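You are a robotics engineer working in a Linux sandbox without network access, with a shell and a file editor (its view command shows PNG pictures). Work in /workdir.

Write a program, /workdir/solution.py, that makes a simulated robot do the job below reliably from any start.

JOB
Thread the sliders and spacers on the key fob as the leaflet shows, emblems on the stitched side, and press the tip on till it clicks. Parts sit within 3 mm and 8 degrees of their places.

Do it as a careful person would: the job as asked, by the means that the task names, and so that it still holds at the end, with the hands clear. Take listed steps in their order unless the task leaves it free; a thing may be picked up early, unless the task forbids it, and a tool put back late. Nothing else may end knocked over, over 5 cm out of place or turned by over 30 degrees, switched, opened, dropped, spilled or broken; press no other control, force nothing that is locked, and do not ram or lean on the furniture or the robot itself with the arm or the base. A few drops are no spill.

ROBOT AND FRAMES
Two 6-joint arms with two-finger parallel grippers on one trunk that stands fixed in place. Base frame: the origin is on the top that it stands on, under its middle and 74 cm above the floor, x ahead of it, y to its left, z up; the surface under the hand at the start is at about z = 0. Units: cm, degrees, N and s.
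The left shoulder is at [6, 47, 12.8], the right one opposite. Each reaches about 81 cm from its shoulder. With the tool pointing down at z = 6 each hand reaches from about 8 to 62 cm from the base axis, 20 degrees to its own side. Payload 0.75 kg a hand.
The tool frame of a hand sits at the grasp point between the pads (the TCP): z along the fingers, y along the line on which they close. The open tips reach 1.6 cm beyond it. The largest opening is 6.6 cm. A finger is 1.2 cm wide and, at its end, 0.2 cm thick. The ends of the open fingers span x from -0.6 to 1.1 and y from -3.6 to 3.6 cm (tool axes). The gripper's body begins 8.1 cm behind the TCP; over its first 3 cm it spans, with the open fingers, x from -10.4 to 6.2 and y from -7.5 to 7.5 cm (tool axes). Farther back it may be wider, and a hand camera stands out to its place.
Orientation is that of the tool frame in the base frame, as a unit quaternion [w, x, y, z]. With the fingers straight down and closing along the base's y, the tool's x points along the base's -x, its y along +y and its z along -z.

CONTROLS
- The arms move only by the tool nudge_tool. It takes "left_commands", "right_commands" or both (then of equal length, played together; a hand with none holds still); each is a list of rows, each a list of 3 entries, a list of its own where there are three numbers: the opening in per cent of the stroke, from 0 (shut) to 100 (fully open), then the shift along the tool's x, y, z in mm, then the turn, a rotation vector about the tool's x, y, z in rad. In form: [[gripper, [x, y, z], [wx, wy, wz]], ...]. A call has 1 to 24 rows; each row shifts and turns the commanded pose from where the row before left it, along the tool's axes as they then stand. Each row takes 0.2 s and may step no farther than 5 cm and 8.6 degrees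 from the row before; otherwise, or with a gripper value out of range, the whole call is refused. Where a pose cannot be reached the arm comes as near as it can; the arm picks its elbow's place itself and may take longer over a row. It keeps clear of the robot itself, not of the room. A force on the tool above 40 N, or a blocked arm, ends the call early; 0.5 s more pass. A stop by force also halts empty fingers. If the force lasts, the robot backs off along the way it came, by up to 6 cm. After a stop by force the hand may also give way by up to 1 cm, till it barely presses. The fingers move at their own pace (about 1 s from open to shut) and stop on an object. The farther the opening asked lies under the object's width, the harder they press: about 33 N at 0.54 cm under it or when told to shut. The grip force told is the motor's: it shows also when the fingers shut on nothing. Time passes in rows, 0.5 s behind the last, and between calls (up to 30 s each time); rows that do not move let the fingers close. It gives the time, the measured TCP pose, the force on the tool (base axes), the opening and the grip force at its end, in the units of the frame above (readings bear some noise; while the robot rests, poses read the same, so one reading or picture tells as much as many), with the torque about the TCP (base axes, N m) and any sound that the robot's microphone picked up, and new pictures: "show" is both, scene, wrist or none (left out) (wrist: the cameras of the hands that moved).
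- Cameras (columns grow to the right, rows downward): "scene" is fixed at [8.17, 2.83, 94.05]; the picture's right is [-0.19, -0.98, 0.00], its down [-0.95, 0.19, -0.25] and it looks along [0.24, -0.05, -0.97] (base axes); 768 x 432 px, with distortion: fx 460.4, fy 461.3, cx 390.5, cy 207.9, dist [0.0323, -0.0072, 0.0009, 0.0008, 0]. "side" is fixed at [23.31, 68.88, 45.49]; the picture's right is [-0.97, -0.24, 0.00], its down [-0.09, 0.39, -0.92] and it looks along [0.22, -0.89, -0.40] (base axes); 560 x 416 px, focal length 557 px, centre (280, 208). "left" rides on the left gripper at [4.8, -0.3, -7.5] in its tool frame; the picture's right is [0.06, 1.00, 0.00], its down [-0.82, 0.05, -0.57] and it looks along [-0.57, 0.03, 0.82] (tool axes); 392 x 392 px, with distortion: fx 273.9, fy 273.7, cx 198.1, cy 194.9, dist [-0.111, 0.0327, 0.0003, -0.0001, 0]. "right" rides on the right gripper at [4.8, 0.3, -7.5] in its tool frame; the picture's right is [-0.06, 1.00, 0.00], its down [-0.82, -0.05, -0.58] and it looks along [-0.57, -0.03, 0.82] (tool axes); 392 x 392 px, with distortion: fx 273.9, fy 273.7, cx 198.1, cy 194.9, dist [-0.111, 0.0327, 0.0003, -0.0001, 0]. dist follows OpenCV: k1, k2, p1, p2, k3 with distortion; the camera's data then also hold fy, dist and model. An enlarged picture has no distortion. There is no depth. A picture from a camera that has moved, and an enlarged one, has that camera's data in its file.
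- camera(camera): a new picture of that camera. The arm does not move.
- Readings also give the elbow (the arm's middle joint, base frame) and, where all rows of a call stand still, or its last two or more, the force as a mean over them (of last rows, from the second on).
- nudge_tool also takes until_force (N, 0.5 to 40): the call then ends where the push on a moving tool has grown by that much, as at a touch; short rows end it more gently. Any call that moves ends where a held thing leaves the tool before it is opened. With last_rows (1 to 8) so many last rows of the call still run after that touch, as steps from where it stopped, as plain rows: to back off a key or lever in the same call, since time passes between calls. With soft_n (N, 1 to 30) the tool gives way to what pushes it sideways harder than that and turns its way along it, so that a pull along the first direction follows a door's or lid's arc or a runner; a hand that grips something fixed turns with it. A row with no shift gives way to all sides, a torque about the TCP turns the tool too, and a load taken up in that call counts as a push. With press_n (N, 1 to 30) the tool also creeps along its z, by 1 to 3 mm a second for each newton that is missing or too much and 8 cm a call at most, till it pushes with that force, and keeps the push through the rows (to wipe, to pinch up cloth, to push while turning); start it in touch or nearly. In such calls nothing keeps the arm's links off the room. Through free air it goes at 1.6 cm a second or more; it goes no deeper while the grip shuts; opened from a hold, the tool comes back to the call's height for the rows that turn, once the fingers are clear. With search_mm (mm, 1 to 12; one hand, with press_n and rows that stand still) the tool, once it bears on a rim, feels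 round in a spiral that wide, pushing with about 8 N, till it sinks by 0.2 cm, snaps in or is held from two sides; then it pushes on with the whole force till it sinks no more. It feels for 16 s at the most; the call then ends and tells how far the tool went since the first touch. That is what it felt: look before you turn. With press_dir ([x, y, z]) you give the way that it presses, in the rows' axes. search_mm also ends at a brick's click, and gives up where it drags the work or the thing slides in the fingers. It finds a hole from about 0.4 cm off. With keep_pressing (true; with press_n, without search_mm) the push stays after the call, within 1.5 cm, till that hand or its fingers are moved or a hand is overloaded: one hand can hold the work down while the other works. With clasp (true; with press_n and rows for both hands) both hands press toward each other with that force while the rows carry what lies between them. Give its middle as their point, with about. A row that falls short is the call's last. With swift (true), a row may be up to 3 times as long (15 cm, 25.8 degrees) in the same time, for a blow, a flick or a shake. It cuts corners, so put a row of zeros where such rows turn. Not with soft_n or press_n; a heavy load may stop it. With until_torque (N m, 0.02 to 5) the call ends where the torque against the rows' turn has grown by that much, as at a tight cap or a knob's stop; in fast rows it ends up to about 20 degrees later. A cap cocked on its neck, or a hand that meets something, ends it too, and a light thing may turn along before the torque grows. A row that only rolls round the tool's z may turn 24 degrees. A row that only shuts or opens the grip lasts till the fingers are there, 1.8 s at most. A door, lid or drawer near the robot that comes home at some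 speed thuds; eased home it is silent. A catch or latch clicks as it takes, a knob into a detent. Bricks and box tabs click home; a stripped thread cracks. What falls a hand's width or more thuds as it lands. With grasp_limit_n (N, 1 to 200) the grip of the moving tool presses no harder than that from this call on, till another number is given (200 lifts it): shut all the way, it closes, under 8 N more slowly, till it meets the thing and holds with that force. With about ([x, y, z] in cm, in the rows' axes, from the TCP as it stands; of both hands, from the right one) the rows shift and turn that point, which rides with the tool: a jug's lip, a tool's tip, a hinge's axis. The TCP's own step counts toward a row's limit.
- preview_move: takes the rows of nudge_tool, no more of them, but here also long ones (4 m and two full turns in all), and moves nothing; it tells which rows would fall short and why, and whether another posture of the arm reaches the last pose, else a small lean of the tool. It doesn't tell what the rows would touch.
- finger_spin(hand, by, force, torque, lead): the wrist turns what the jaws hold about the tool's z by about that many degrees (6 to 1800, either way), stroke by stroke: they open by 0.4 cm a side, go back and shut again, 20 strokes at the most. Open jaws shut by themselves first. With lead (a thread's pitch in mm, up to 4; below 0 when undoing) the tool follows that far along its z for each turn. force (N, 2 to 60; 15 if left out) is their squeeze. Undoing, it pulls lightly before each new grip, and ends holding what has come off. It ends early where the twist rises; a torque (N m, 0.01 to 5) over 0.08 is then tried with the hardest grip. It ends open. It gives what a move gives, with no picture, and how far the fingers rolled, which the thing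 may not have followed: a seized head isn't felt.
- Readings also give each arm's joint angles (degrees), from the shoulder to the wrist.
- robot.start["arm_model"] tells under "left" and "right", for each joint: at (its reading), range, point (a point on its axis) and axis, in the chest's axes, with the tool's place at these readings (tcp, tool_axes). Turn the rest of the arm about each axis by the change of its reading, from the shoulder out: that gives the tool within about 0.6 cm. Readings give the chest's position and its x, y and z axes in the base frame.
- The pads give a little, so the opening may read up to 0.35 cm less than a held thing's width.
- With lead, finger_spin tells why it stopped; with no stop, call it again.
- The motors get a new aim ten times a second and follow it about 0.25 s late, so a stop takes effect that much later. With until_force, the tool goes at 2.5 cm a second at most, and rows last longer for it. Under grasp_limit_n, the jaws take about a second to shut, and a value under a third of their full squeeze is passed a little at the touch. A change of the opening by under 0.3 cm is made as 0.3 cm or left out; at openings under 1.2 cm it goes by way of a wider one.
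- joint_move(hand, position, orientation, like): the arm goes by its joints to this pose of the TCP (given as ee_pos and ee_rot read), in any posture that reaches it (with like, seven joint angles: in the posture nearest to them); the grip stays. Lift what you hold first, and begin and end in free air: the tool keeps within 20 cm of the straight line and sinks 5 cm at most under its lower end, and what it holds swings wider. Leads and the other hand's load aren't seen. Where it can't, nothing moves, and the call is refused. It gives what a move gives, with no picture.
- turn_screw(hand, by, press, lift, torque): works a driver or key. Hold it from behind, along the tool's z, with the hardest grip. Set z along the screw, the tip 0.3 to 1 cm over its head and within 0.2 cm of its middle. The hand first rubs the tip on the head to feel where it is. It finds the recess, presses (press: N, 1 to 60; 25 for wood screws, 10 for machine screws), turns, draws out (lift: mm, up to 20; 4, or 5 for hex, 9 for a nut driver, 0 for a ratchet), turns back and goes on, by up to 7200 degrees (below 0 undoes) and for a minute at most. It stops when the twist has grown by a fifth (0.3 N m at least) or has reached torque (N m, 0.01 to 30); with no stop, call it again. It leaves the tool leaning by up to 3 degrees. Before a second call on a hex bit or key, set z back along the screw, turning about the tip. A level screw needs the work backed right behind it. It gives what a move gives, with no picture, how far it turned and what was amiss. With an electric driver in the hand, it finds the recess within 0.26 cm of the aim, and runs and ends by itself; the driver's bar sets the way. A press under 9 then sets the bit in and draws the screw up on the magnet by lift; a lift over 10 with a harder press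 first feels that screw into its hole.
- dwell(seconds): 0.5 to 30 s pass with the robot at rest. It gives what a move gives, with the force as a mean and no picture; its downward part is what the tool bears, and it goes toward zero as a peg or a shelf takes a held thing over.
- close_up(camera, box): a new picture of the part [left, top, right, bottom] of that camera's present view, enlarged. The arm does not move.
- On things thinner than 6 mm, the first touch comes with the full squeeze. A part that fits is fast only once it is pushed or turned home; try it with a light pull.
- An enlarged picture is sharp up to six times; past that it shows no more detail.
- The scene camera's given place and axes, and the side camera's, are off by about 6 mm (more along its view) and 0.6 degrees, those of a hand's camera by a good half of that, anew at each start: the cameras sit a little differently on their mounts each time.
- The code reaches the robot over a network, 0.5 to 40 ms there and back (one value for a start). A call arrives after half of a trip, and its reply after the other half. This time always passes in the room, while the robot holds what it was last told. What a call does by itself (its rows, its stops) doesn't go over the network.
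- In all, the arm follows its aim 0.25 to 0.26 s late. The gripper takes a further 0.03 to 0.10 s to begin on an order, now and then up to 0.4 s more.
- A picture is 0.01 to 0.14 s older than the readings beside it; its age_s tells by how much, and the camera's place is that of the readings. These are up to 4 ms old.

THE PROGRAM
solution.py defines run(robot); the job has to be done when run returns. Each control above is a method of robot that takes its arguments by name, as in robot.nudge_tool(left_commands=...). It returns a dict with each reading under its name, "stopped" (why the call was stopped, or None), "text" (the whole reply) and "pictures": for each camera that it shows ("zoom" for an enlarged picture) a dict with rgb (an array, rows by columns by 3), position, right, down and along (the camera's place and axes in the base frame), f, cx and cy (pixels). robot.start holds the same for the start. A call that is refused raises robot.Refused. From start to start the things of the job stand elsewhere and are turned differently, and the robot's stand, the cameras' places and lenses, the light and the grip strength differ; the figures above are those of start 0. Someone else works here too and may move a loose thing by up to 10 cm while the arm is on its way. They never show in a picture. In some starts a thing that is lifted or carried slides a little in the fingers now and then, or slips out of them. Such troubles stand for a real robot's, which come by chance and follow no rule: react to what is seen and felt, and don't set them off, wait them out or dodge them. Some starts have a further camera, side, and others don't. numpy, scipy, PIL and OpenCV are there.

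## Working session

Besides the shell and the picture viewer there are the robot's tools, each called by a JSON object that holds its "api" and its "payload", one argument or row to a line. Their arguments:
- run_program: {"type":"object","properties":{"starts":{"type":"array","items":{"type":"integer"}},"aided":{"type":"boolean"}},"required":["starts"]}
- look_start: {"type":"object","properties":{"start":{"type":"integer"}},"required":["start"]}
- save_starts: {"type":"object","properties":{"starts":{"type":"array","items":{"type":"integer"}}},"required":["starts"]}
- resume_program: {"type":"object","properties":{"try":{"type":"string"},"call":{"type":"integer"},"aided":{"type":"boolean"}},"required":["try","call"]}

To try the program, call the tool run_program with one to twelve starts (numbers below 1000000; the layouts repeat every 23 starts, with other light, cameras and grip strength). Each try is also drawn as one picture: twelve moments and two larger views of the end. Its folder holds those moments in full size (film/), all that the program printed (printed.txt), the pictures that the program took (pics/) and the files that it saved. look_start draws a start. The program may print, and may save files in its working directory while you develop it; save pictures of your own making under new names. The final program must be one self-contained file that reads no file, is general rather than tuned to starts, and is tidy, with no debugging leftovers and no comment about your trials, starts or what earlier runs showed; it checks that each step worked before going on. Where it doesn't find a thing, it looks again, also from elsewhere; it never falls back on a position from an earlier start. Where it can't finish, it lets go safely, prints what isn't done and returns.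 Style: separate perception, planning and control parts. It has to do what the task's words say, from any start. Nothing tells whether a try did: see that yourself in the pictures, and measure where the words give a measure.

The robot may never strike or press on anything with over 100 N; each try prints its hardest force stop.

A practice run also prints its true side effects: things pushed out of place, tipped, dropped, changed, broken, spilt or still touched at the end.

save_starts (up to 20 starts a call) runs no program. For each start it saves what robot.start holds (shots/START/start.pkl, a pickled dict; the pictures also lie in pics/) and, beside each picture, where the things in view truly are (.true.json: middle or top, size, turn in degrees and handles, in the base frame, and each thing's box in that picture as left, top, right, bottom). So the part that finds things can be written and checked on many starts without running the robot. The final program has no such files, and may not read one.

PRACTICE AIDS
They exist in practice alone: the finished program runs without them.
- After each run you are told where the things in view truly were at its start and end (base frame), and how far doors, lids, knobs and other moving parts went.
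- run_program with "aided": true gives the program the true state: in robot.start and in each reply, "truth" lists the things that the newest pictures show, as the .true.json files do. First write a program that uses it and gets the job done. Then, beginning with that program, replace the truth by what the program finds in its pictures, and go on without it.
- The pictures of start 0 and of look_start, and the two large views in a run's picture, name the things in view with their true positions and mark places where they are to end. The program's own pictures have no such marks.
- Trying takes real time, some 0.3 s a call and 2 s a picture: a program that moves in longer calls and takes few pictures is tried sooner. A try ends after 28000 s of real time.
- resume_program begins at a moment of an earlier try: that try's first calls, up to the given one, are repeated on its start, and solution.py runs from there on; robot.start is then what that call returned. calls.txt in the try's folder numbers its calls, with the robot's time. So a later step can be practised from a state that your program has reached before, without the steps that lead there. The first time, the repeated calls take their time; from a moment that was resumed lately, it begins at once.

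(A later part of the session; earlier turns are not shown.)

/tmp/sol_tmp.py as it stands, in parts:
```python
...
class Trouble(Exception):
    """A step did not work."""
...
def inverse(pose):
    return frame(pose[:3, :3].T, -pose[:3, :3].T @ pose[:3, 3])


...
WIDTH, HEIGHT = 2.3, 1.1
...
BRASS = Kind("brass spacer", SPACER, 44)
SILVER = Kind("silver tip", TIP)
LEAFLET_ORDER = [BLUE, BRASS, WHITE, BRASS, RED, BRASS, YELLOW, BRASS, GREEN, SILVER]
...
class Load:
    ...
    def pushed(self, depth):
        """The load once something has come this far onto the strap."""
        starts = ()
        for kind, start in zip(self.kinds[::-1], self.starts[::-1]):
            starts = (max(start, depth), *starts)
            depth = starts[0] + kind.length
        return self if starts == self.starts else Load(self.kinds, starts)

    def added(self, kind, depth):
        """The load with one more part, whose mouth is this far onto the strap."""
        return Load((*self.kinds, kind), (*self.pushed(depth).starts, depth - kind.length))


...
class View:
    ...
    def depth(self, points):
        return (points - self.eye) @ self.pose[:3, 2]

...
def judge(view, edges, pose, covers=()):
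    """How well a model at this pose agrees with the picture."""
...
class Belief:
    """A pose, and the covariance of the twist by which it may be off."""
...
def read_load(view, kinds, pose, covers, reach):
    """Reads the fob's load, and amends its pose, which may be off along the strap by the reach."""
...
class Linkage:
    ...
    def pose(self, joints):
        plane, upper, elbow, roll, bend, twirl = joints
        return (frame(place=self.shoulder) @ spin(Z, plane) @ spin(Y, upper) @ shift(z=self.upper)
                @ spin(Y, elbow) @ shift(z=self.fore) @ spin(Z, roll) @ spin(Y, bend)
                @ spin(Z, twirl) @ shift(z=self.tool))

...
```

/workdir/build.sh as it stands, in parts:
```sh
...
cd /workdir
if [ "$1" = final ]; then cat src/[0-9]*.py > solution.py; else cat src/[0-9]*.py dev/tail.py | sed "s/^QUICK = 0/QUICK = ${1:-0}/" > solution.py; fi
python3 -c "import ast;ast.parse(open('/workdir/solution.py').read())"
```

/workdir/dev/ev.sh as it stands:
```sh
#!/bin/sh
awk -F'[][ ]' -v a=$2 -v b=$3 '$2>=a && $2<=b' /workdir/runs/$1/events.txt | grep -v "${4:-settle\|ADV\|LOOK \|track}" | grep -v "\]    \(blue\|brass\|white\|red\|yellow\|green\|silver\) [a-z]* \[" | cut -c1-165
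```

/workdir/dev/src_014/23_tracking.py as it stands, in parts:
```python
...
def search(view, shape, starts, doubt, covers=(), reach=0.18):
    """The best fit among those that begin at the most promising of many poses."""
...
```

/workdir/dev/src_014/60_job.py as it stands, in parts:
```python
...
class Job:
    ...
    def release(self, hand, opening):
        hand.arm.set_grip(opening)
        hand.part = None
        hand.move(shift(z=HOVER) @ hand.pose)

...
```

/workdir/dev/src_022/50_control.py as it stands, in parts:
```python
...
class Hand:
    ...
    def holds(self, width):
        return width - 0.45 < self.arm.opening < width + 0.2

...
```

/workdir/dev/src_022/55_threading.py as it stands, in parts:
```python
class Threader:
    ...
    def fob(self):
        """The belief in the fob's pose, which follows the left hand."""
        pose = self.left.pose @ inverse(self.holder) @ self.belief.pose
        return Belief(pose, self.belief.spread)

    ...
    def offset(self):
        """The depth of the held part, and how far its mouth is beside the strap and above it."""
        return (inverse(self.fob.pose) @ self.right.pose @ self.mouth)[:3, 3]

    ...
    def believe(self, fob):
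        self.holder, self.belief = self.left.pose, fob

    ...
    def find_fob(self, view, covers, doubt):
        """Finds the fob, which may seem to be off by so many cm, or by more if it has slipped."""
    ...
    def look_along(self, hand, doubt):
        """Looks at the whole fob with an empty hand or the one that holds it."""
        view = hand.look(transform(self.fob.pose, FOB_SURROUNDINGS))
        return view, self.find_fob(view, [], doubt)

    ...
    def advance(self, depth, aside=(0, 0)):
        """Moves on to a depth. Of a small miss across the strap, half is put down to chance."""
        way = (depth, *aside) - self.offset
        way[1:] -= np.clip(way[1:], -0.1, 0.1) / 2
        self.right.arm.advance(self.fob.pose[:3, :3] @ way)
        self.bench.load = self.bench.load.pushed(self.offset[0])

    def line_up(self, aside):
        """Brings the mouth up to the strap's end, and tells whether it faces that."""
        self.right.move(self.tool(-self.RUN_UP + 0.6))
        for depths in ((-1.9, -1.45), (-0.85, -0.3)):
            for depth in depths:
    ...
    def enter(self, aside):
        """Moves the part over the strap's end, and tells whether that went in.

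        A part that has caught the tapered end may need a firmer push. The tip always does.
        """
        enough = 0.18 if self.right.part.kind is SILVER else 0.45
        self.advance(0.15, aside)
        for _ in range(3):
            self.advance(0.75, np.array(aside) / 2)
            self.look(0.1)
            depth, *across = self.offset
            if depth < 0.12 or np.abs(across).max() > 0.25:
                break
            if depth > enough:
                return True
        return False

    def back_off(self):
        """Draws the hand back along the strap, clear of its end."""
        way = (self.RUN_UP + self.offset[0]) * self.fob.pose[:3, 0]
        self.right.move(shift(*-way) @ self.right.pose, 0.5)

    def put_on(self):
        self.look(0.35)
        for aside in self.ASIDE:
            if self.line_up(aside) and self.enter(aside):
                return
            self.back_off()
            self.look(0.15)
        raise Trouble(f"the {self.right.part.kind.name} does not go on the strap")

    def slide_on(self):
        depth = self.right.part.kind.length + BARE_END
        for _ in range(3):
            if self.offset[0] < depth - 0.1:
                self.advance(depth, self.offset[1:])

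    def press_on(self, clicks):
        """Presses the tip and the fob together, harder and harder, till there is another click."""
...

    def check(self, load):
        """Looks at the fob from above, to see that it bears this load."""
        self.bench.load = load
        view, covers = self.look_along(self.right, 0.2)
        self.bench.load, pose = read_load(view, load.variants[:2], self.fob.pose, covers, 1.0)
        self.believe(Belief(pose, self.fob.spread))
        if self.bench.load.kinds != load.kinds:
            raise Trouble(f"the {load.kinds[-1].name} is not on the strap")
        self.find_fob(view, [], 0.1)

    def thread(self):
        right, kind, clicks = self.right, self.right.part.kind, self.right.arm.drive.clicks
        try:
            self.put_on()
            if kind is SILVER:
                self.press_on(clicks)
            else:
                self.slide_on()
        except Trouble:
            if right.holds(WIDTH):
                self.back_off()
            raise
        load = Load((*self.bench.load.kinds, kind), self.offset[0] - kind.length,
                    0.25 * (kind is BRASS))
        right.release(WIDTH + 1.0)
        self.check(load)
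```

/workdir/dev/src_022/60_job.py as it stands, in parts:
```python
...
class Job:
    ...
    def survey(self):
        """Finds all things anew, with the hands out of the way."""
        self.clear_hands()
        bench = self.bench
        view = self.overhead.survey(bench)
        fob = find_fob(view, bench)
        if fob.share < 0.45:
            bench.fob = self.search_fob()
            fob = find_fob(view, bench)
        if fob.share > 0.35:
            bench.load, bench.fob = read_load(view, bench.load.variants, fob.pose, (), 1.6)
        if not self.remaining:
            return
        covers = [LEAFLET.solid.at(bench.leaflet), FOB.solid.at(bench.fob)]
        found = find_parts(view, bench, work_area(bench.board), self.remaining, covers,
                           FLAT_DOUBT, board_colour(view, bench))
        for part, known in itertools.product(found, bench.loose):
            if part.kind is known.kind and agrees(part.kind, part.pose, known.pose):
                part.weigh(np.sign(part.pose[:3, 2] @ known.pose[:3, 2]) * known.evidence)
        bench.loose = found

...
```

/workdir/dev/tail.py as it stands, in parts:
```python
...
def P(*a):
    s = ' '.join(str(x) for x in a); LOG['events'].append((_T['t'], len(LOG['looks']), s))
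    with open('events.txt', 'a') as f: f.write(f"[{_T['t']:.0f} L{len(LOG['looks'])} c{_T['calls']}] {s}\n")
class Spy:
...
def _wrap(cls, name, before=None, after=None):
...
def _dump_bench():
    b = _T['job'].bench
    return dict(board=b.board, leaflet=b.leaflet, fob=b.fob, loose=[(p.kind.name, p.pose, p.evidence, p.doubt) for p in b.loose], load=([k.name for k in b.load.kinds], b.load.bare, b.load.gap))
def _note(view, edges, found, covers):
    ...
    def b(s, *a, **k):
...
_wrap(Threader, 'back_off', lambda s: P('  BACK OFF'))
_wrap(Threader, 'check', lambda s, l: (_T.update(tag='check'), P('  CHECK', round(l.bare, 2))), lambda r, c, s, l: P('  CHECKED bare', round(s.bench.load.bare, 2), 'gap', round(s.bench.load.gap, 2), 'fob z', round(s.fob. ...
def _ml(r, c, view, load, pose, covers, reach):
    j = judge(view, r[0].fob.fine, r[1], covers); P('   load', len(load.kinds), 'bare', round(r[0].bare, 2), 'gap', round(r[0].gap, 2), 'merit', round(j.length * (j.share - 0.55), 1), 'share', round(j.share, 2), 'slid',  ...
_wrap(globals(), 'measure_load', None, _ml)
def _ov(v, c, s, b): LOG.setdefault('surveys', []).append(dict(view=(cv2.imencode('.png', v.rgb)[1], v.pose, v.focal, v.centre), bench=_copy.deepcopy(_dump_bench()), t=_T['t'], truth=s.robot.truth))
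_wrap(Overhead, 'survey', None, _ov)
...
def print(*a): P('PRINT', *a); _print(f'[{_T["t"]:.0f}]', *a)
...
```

```bash
cd /workdir; python3 - <<'EOF'
p='src/55_threading.py'; s=open(p).read()
s=s.replace('''        """Moves on to a depth. Of a small miss across the strap, half is put down to chance."""
        way = (depth, *aside) - self.offset
        way[1:] -= np.clip(way[1:], -0.1, 0.1) / 2
        self.right.arm.advance(self.fob.pose[:3, :3] @ way)
        self.bench.load = self.bench.load.pushed(self.offset[0])
''','''        """Moves on to a depth. Of a small miss across the strap, half is put down to chance.

        The fingers stand out beyond a spacer, and push the other parts that much ahead of it.
        """
        way = (depth, *aside) - self.offset
        way[1:] -= np.clip(way[1:], -0.1, 0.1) / 2
        self.right.arm.advance(self.fob.pose[:3, :3] @ way)
        lead = 0.25 * (self.right.part.kind is BRASS)
        self.bench.load = self.bench.load.pushed(self.offset[0] + lead)
''')
s=s.replace('''        enough = 0.18 if self.right.part.kind is SILVER else 0.45
        self.advance(0.15, aside)
''','''        is_tip = self.right.part.kind is SILVER
        self.bench.put_on = len(self.bench.load.kinds) + (not is_tip)
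        self.advance(0.15, aside)
''').replace("            if depth > enough:","            if depth > (0.18 if is_tip else 0.45):")
s=s.replace("    def put_on(self):","    def get_on(self):")
old=s[s.index('    def check(self, load):'):]
new='''    def check(self, load):
        """Looks at the fob from above, to see that it bears this load."""
        self.bench.load, self.bench.put_on = load, len(load.kinds)
        view, covers = self.look_along(self.right, 0.2)
        self.bench.load, pose = read_load(view, load.kinds, self.fob.pose, covers, 1.0)
        self.believe(Belief(pose, self.fob.spread))
        if self.bench.load.kinds != load.kinds:
            raise Trouble(f"the {load.kinds[-1].name} is not on the strap")
        self.find_fob(view, [], 0.1)

    def thread(self):
        right, kind, clicks = self.right, self.right.part.kind, self.right.arm.drive.clicks
        try:
            self.get_on()
            if kind is SILVER:
                self.press_on(clicks)
            else:
                self.slide_on()
        except Trouble:
            if kind is not SILVER or right.arm.drive.clicks == clicks:
                if right.holds(WIDTH):
                    self.back_off()
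                raise
        load = self.bench.load.added(kind, self.offset[0])
        right.release(WIDTH + 1.0)
        self.check(load)
'''
s=s.replace(old,new); open(p,'w').write(s)
p='src/60_job.py'; s=open(p).read()
s=s.replace('''            bench.load, bench.fob = read_load(view, bench.load.variants, fob.pose, (), 1.6)
''','''            kinds = LEAFLET_ORDER[:bench.put_on]
            bench.load, bench.fob = read_load(view, kinds, fob.pose, (), 1.6)
''')
open(p,'w').write(s)
p='dev/tail.py'; s=open(p).read()
s=s.replace("b.load.bare, b.load.gap))","b.load.starts))")
s=s.replace("P('  CHECK', round(l.bare, 2))), lambda r, c, s, l: P('  CHECKED bare', round(s.bench.load.bare, 2), 'gap', round(s.bench.load.gap, 2),","P('  CHECK', np.array(l.starts))), lambda r, c, s, l: P('  CHECKED', np.array(s.bench.load.starts),")
old=s[s.index('def _ml('):s.index('def _ov(')]
new='''def _ml(r, c, view, kinds, pose, covers, reach):
    j = judge(view, r[0].fob.fine, r[1], covers); P('   load', len(r[0].kinds), 'of', len(kinds), np.array(r[0].starts), 'share', round(j.share, 2), 'slid', round((inverse(pose) @ r[1])[0, 3], 2))
_wrap(globals(), 'read_load', None, _ml)
'''
s=s.replace(old,new); open(p,'w').write(s)
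EOF
cat dev/sights.py; cat > dev/cred.py <<'EOF'
import re,glob,sys,numpy as np
rows=[]
for f in sorted(glob.glob('/workdir/runs/0*_start*/events.txt')):
    run=f.split('/')[-2]
    if run[:3] not in sys.argv[1:]: continue
    L=open(f).read().split('\n')
    for i,l in enumerate(L):
        m=re.match(r'\[(\d+) L(\d+) c\d+\]\s+sight (\w+) \w+ merit (\S+) share (\S+) \[(.*?)\] \[(.*?)\]',l)
        if not m: continue
        k=m[3]; me=float(m[4]); sh=float(m[5]); d=np.array(m[6].split(),float); a=np.linalg.norm(np.array(m[7].split(),float))
        nxt=[x for x in L[i+1:i+14] if re.search('PRINT|close|STOPPED|APPROACH|sight|LAY_OUT|INSPECT|HOLD',x)]
        rows.append((me+20*(sh-(.6 if k=='silver' else .8)),run,m[2],k,me,sh,d.round(1),round(a),nxt[0][nxt[0].index(']')+1:][:50] if nxt else ''))
print(len(rows),np.percentile([r[0] for r in rows],[1,5,10,50]))
for r in sorted(rows,key=lambda r:r[0])[:int(45)]: print('%.1f'%r[0],*r[1:])
EOF
python3 dev/cred.py 018 019 020 021
```

```text
import glob,re,sys,numpy as np
rows=[]
for d in sorted(sum([glob.glob(f'/workdir/runs/{r}_start*') for r in sys.argv[1:]],[])):
    try: L=open(d+'/events.txt').read().split('\n')
    except: continue
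    for l in L:
        m=re.search(r'L(\d+) .*sight (\w+) \w+ merit (\S+) share (\S+) \[(.*?)\] \[(.*?)\] reach',l)
        if m: rows.append((d[-12:],int(m[1]),m[2],float(m[3]),float(m[4]),np.array(m[5].split(),float),np.array(m[6].split(),float)))
print(len(rows))
for k in ('blue','white','red','yellow','green','brass','silver'):
    r=[x for x in rows if x[2]==k and np.linalg.norm(x[6])<20 and np.linalg.norm(x[5])<1.5]
    print(k,len(r),'merit',np.percentile([x[3] for x in r],[0,2,10,50]).round(1),'share',np.percentile([x[4] for x in r],[0,2,10,50]).round(2))
for x in rows:
    if np.linalg.norm(x[6])>12 or np.linalg.norm(x[5])>0.8 or x[4]<0.75 or x[3]<4: print(*x)
709 [-10.368   9.7    10.5    16.1  ]
-22.3 020_start247 72 yellow -10.7 0.22 [-0.4 -1.2  0.7] 116  PRINT Looking again, as the yellow slider is not 
-22.0 021_start270 17 brass -9.2 0.16 [ 1.6 -0.5  0.7] 109  PRINT Looking again, as the brass spacer is not w
-21.4 021_start263 4 blue -9.0 0.18 [1.2 1.4 0.2] 5  PRINT Looking again, as the blue slider is not wh
-21.0 021_start252 10 brass -5.0 0.0 [-1.5 -1.  -1.4] 54  PRINT Looking again, as the brass spacer is not w
-20.7 019_start233 86 white -6.7 0.1 [ 2.3 -0.7 -0.2] 76  PRINT Looking again, as the white slider is not w
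-18.9 021_start271 26 white -5.3 0.12 [ 1.2 -1.6  0.3] 30  PRINT Looking again, as the white slider is not w
-12.3 020_start248 14 brass -1.9 0.28 [ 1.6 -2.2  0.2] 83  PRINT Looking again, as the brass spacer is not w
-11.2 019_start234 83 green -1.6 0.32 [ 1.  -1.4  0.3] 89  PRINT Looking again, as the green slider is not w
-0.8 021_start263 29 blue 2.0 0.66 [-1.4 -1.1 -0.3] 90  LAY_OUT blue slider right 45>-34 [24.52 -5.61  1.
0.1 021_start263 28 blue 3.7 0.62 [ 2.   0.6 -0.2] 83  LAY_OUT blue slider right -34>45 [25.86 -4.52  1.
4.3 021_start263 26 blue 5.7 0.73 [-1.3 -0.6 -0.2] 81  LAY_OUT blue slider left 45>-34 [23.39 -5.13  2.1
5.5 019_start232 14 white 1.7 0.99 [ 0.  -0.  -0.1] 1  LAY_OUT brass spacer left 12>12 [40.56 10.9   1.9
5.6 019_start236 7 brass 6.0 0.78 [-0.2 -0.1  0.1] 3     close 0.8 0.73 26.9
6.1 021_start271 94 silver 4.9 0.66 [ 0.   0.2 -0.1] 3     close 2.34 2.24 26.7
6.8 019_start232 12 white 4.0 0.94 [-0.1 -0.2  0.4] 0     close 1.4 1.31 32.8
7.1 019_start234 23 white 3.1 1.0 [-0.2 -0.5 -0.2] 1     close 1.4 1.33 32.9
7.3 020_start249 23 white 3.3 1.0 [ 0.2 -0.1  0.1] 1     close 1.4 1.32 32.8
7.3 021_start263 88 silver 5.7 0.68 [ 0.   0.1 -0.1] 2     close 2.33 2.24 32.9
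7.4 019_start232 30 white 3.4 1.0 [-0.2 -0.2 -0. ] 1     close 1.4 1.31 33.1
7.6 020_start243 13 brass 5.4 0.91 [-0.2 -0.2 -0. ] 2  LAY_OUT brass spacer left 25>25 [50.96  5.02  1.9
8.2 020_start249 11 white 4.4 0.99 [-0.1 -0.1  0.2] 3     close 1.4 1.32 33.1
8.4 019_start234 10 red 7.8 0.83 [-0.2  0.  -0.1] 1     close 2.3 2.24 32.8
8.7 020_start243 11 brass 4.9 0.99 [-0.3  0.  -0.4] 3     close 0.8 0.7 33.0
8.9 020_start246 12 brass 5.3 0.98 [-0.   0.2 -0.7] 1  LAY_OUT green slider left 0>-0 [34.8  14.13  1.95
8.9 021_start260 77 silver 6.7 0.71 [0.2 0.3 0. ] 2     close 2.33 2.25 33.4
9.0 018_start7 17 brass 5.2 0.99 [-0.   0.2 -0.5] 0     close 2.3 2.23 23.1
9.0 021_start260 10 brass 5.4 0.98 [-0.1  0.3 -0.6] 1     close 2.3 2.21 32.8
9.2 021_start252 14 brass 6.4 0.94 [-0.1 -0.2 -0.2] 1     close 0.8 0.69 32.7
9.3 019_start236 6 brass 6.7 0.93 [ 0.  -0.1  0.4] 2  LAY_OUT brass spacer left 0>0 [37.62 17.03  1.95]
9.5 019_start236 4 brass 6.7 0.94 [0.  0.2 0.3] 1     close 0.8 0.73 27.3
9.6 020_start245 6 brass 6.6 0.95 [ 0.1 -0.1 -0.1] 1  LAY_OUT red slider right -0>-34 [ 49.88 -30.53   
9.6 020_start250 27 brass 6.6 0.95 [-0.   0.2 -0. ] 2     close 0.8 0.69 33.3
9.6 021_start252 36 brass 6.6 0.95 [ 0.1  0.2 -0.2] 2  HOLD_FOB
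9.6 021_start260 12 brass 5.8 0.99 [-0.2  0.  -0.6] 1  LAY_OUT yellow slider left -0>0 [36.58  0.95  1.9
9.6 019_start236 92 silver 7.4 0.71 [0.  0.1 0. ] 1     close 2.33 2.24 27.5
9.7 019_start234 9 white 5.9 0.99 [ 0.1 -0.   0.3] 2  LAY_OUT red slider left -20>45 [51.92 17.18  0.7 
9.7 019_start236 18 brass 6.5 0.96 [ 0.1 -0.1  0.1] 2  LAY_OUT green slider left 12>12 [30.5  26.82  1.9
9.7 020_start250 4 brass 6.9 0.94 [ 0.2  0.1 -0.2] 1     close 0.8 0.68 33.0
9.8 020_start243 4 brass 6.6 0.96 [0.2 0.4 0.2] 1     close 0.8 0.7 32.8
9.8 020_start239 24 brass 6.0 0.99 [-0.1  0.  -0.3] 1  HOLD_FOB
9.9 019_start235 30 brass 6.7 0.96 [-0.   0.2 -0.2] 2     close 0.8 0.66 32.7
9.9 019_start236 9 brass 6.7 0.96 [ 0.  -0.   0.2] 1  LAY_OUT brass spacer left -0>-0 [35.23  4.24  1.9
9.9 019_start236 16 brass 6.5 0.97 [ 0.2 -0.4 -0.3] 3     close 0.8 0.73 26.7
9.9 020_start247 6 brass 6.1 0.99 [-0.2 -0.2 -0.2] 1  LAY_OUT white slider left -0>-0 [38.85 14.12  1.9
10.0 020_start245 4 brass 6.6 0.97 [ 0.1  0.6 -0. ] 1     close 0.8 0.73 30.6
```

```bash
cd /workdir; dev/ev.sh 021_start263 150 330 | grep -v "emblem" | cut -c1-150 | head -50; cd dev; python3 show.py 021_start263 24-31 320
```

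```text
[153 L16 c123] CALIBRATE right
[159 L17 c126] bench from above 0.8 [-0.99  1.51  0.12] [ 3.1  3.1 -2.7]
[159 L17 c126]    learn r moved hand [-0.19 -0.74 -0.59] [-3.1 -3.   2.6] thing [0. 0. 0.] [ 0.   0.  -0.1] err [-0.19 -0.74 -0.59] [-3.1 -3.   2.6]
[159 L17 c126] HOLD_FOB
[171 L18 c131]    learn l moved hand [ 0.1  -0.08  0.08] [-0.3 -0.2 -0.1] thing [ 0.02  0.01 -0.  ] [0.  0.  0.1] err [ 0.14 -0.15  0.38] [-0.8  1.9  
[174 L19 c134]    learn l moved hand [-0.   -0.07 -0.03] [-0.1 -0.2  0. ] thing [-0.03  0.04 -0.  ] [ 0.   0.  -0.1] err [ 0.15 -0.23  0.35] [-0.9  1.
[179 L19 c136]    close 2.2 2.2 33.1
[180 L20 c139] APPROACH right lean 28 open 3.7 cost 0.2 blue slider [24.92 -4.98  1.95]
[187 L21 c142]    sight blue slider merit 7.5 share 0.96 [-0.28 -0.2  -0.76] [ 0.1 -0.  -0.3] reach 1.4
[187 L21 c142]    learn r moved hand [-0.1  -0.07 -0.45] [-0.3  0.4 -0. ] thing [-0.02 -0.1   0.  ] [-0.  -0.   0.3] err [-0.2  -0.73 -0.85] [-3.4 -2.
[187 L21 c142] FREE_FOB
[192 L21 c145] SET_DOWN left
[198 L22 c150] PRINT Looking again, as the blue slider cannot be grasped.
[198 L22 c150] SURVEY
[206 L22 c164]    find fob 0.94
[206 L22 c164]    load 0 bare 11.5 gap 0.0 merit 25.4 share 0.94 slid 0.0
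[206 L22 c164]    load 1 bare 0.15 gap 0.0 merit 21.7 share 0.86 slid -0.05
[206 L22 c164]   load 0 fob [30.4  -9.78  1.91] 87.0 board [33.75 -2.53  0.64]
[206 L22 c164] HOLD_FOB
[225 L23 c167]    learn l moved hand [-0.01  0.04  0.06] [ 0.1 -0.  -0.1] thing [ 0.03 -0.02  0.  ] [-0.   0.   0.1] err [ 0.1  -0.16  0.4 ] [-0.7  1.
[228 L24 c169]    learn l moved hand [ 0.01 -0.08 -0.05] [-0.1 -0.1  0.1] thing [-0.05  0.05  0.  ] [ 0.   0.  -0.2] err [ 0.13 -0.25  0.36] [-0.9  1.
[232 L24 c171]    close 2.2 2.2 33.4
[234 L25 c174] APPROACH right lean 28 open 3.7 cost 0.3 blue slider [25.   -4.67  1.95]
[240 L26 c177]    sight blue slider merit 5.7 share 0.73 [-1.28 -0.63 -0.22] [-1.1 80.6 -1.4] reach 1.4
[240 L26 c177]    learn r moved hand [-0.11  0.19  0.39] [-0.1  3.2  0.9] thing [-0.33  0.18 -0.01] [-0.  -0.2  1.6] err [-0.31 -0.54 -0.46] [-3.4  0.
[240 L26 c177] FREE_FOB
[245 L26 c180] SET_DOWN left
[251 L27 c185] LAY_OUT blue slider left 45>-34 [23.39 -5.13  2.1 ] [ 24.37 -12.98   1.95]
[251 L27 c185] APPROACH left lean 45 open 3.3 cost 1.4 blue slider [23.39 -5.13  2.1 ]
[260 L28 c190]    sight blue slider merit 3.7 share 0.62 [ 1.97  0.6  -0.25] [  1.7 -82.5  -1. ] reach 1.4
[260 L28 c190]    learn l moved hand [0.02 0.02 0.14] [-0.6 -2.2  0.1] thing [ 0.51 -0.   -0.  ] [ 0.   0.2 -0.6] err [0.22 0.35 0.1 ] [-0.  -0.6  2.2
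[260 L28 c190] LAY_OUT blue slider right -34>45 [25.86 -4.52  1.95] [ 24.37 -12.98   2.1 ]
[260 L28 c190] APPROACH right lean -34 open 3.7 cost 0.0 blue slider [25.86 -4.52  1.95]
[274 L29 c197]    sight blue slider merit 2.0 share 0.66 [-1.36 -1.13 -0.3 ] [-0.2  0.6 89.7] reach 1.4
[274 L29 c197]    learn r moved hand [0.02 0.01 0.1 ] [ 0.  -0.1 -0. ] thing [ 0.06  0.04 -0.  ] [-0.   0.   0.3] err [-0.37 -0.49 -0.41] [-3.7 -0.2  
[274 L29 c197] LAY_OUT blue slider right 45>-34 [24.52 -5.61  1.95] [24.86 -5.    2.55]
[274 L29 c197] APPROACH right lean 45 open 2.8 cost 0.0 blue slider [24.52 -5.61  1.95]
[280 L30 c201]    sight blue slider merit 15.7 share 0.83 [ 0.3   1.33 -0.12] [ 2.9  0.6 86.5] reach 1.4
[280 L30 c201]    learn r moved hand [0.   0.01 0.11] [-0.3 -0.5  0. ] thing [ 0.09 -0.03 -0.  ] [0.  0.  1.4] err [-0.2  -0.77 -0.75] [-1.8 -1.5  1.8
[280 L30 c201] HOLD_FOB
[296 L31 c208]    learn l moved hand [0.08 0.16 0.03] [-0.1  0.1 -0. ] thing [-0.   -0.03 -0.01] [ 0.1 -0.   0.1] err [ 0.05 -0.06  0.4 ] [-0.9  1.5  
[299 L32 c210]    learn l moved hand [ 0.02 -0.09 -0.04] [-0.2  0.   0. ] thing [-0.03  0.04 -0.  ] [ 0. -0. -0.] err [ 0.09 -0.17  0.36] [-1.1  1.5  
[302 L32 c212]    close 2.2 2.2 33.3
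[304 L33 c215] APPROACH right lean 28 open 3.7 cost 0.7 blue slider [24.9  -4.31  1.95]
[311 L34 c218]    sight blue slider merit 7.6 share 0.96 [-0.7  -0.86 -0.85] [-0.5  2.4  0.9] reach 1.4
[311 L34 c218]    learn r moved hand [0.62 0.68 0.68] [ 1.  -1.4 -0.3] thing [-0.08 -0.08 -0.01] [0.  0.  0.2] err [0.32 0.13 0.25] [-2.4 -2.2  3. ]
[311 L34 c218] TAKE right lean 28 open 3.7 cost 0.7 blue slider [24.83 -4.39  1.95]
[315 L34 c222]    close 2.3 2.21 33.1
[317 L34 c223] THREAD
```

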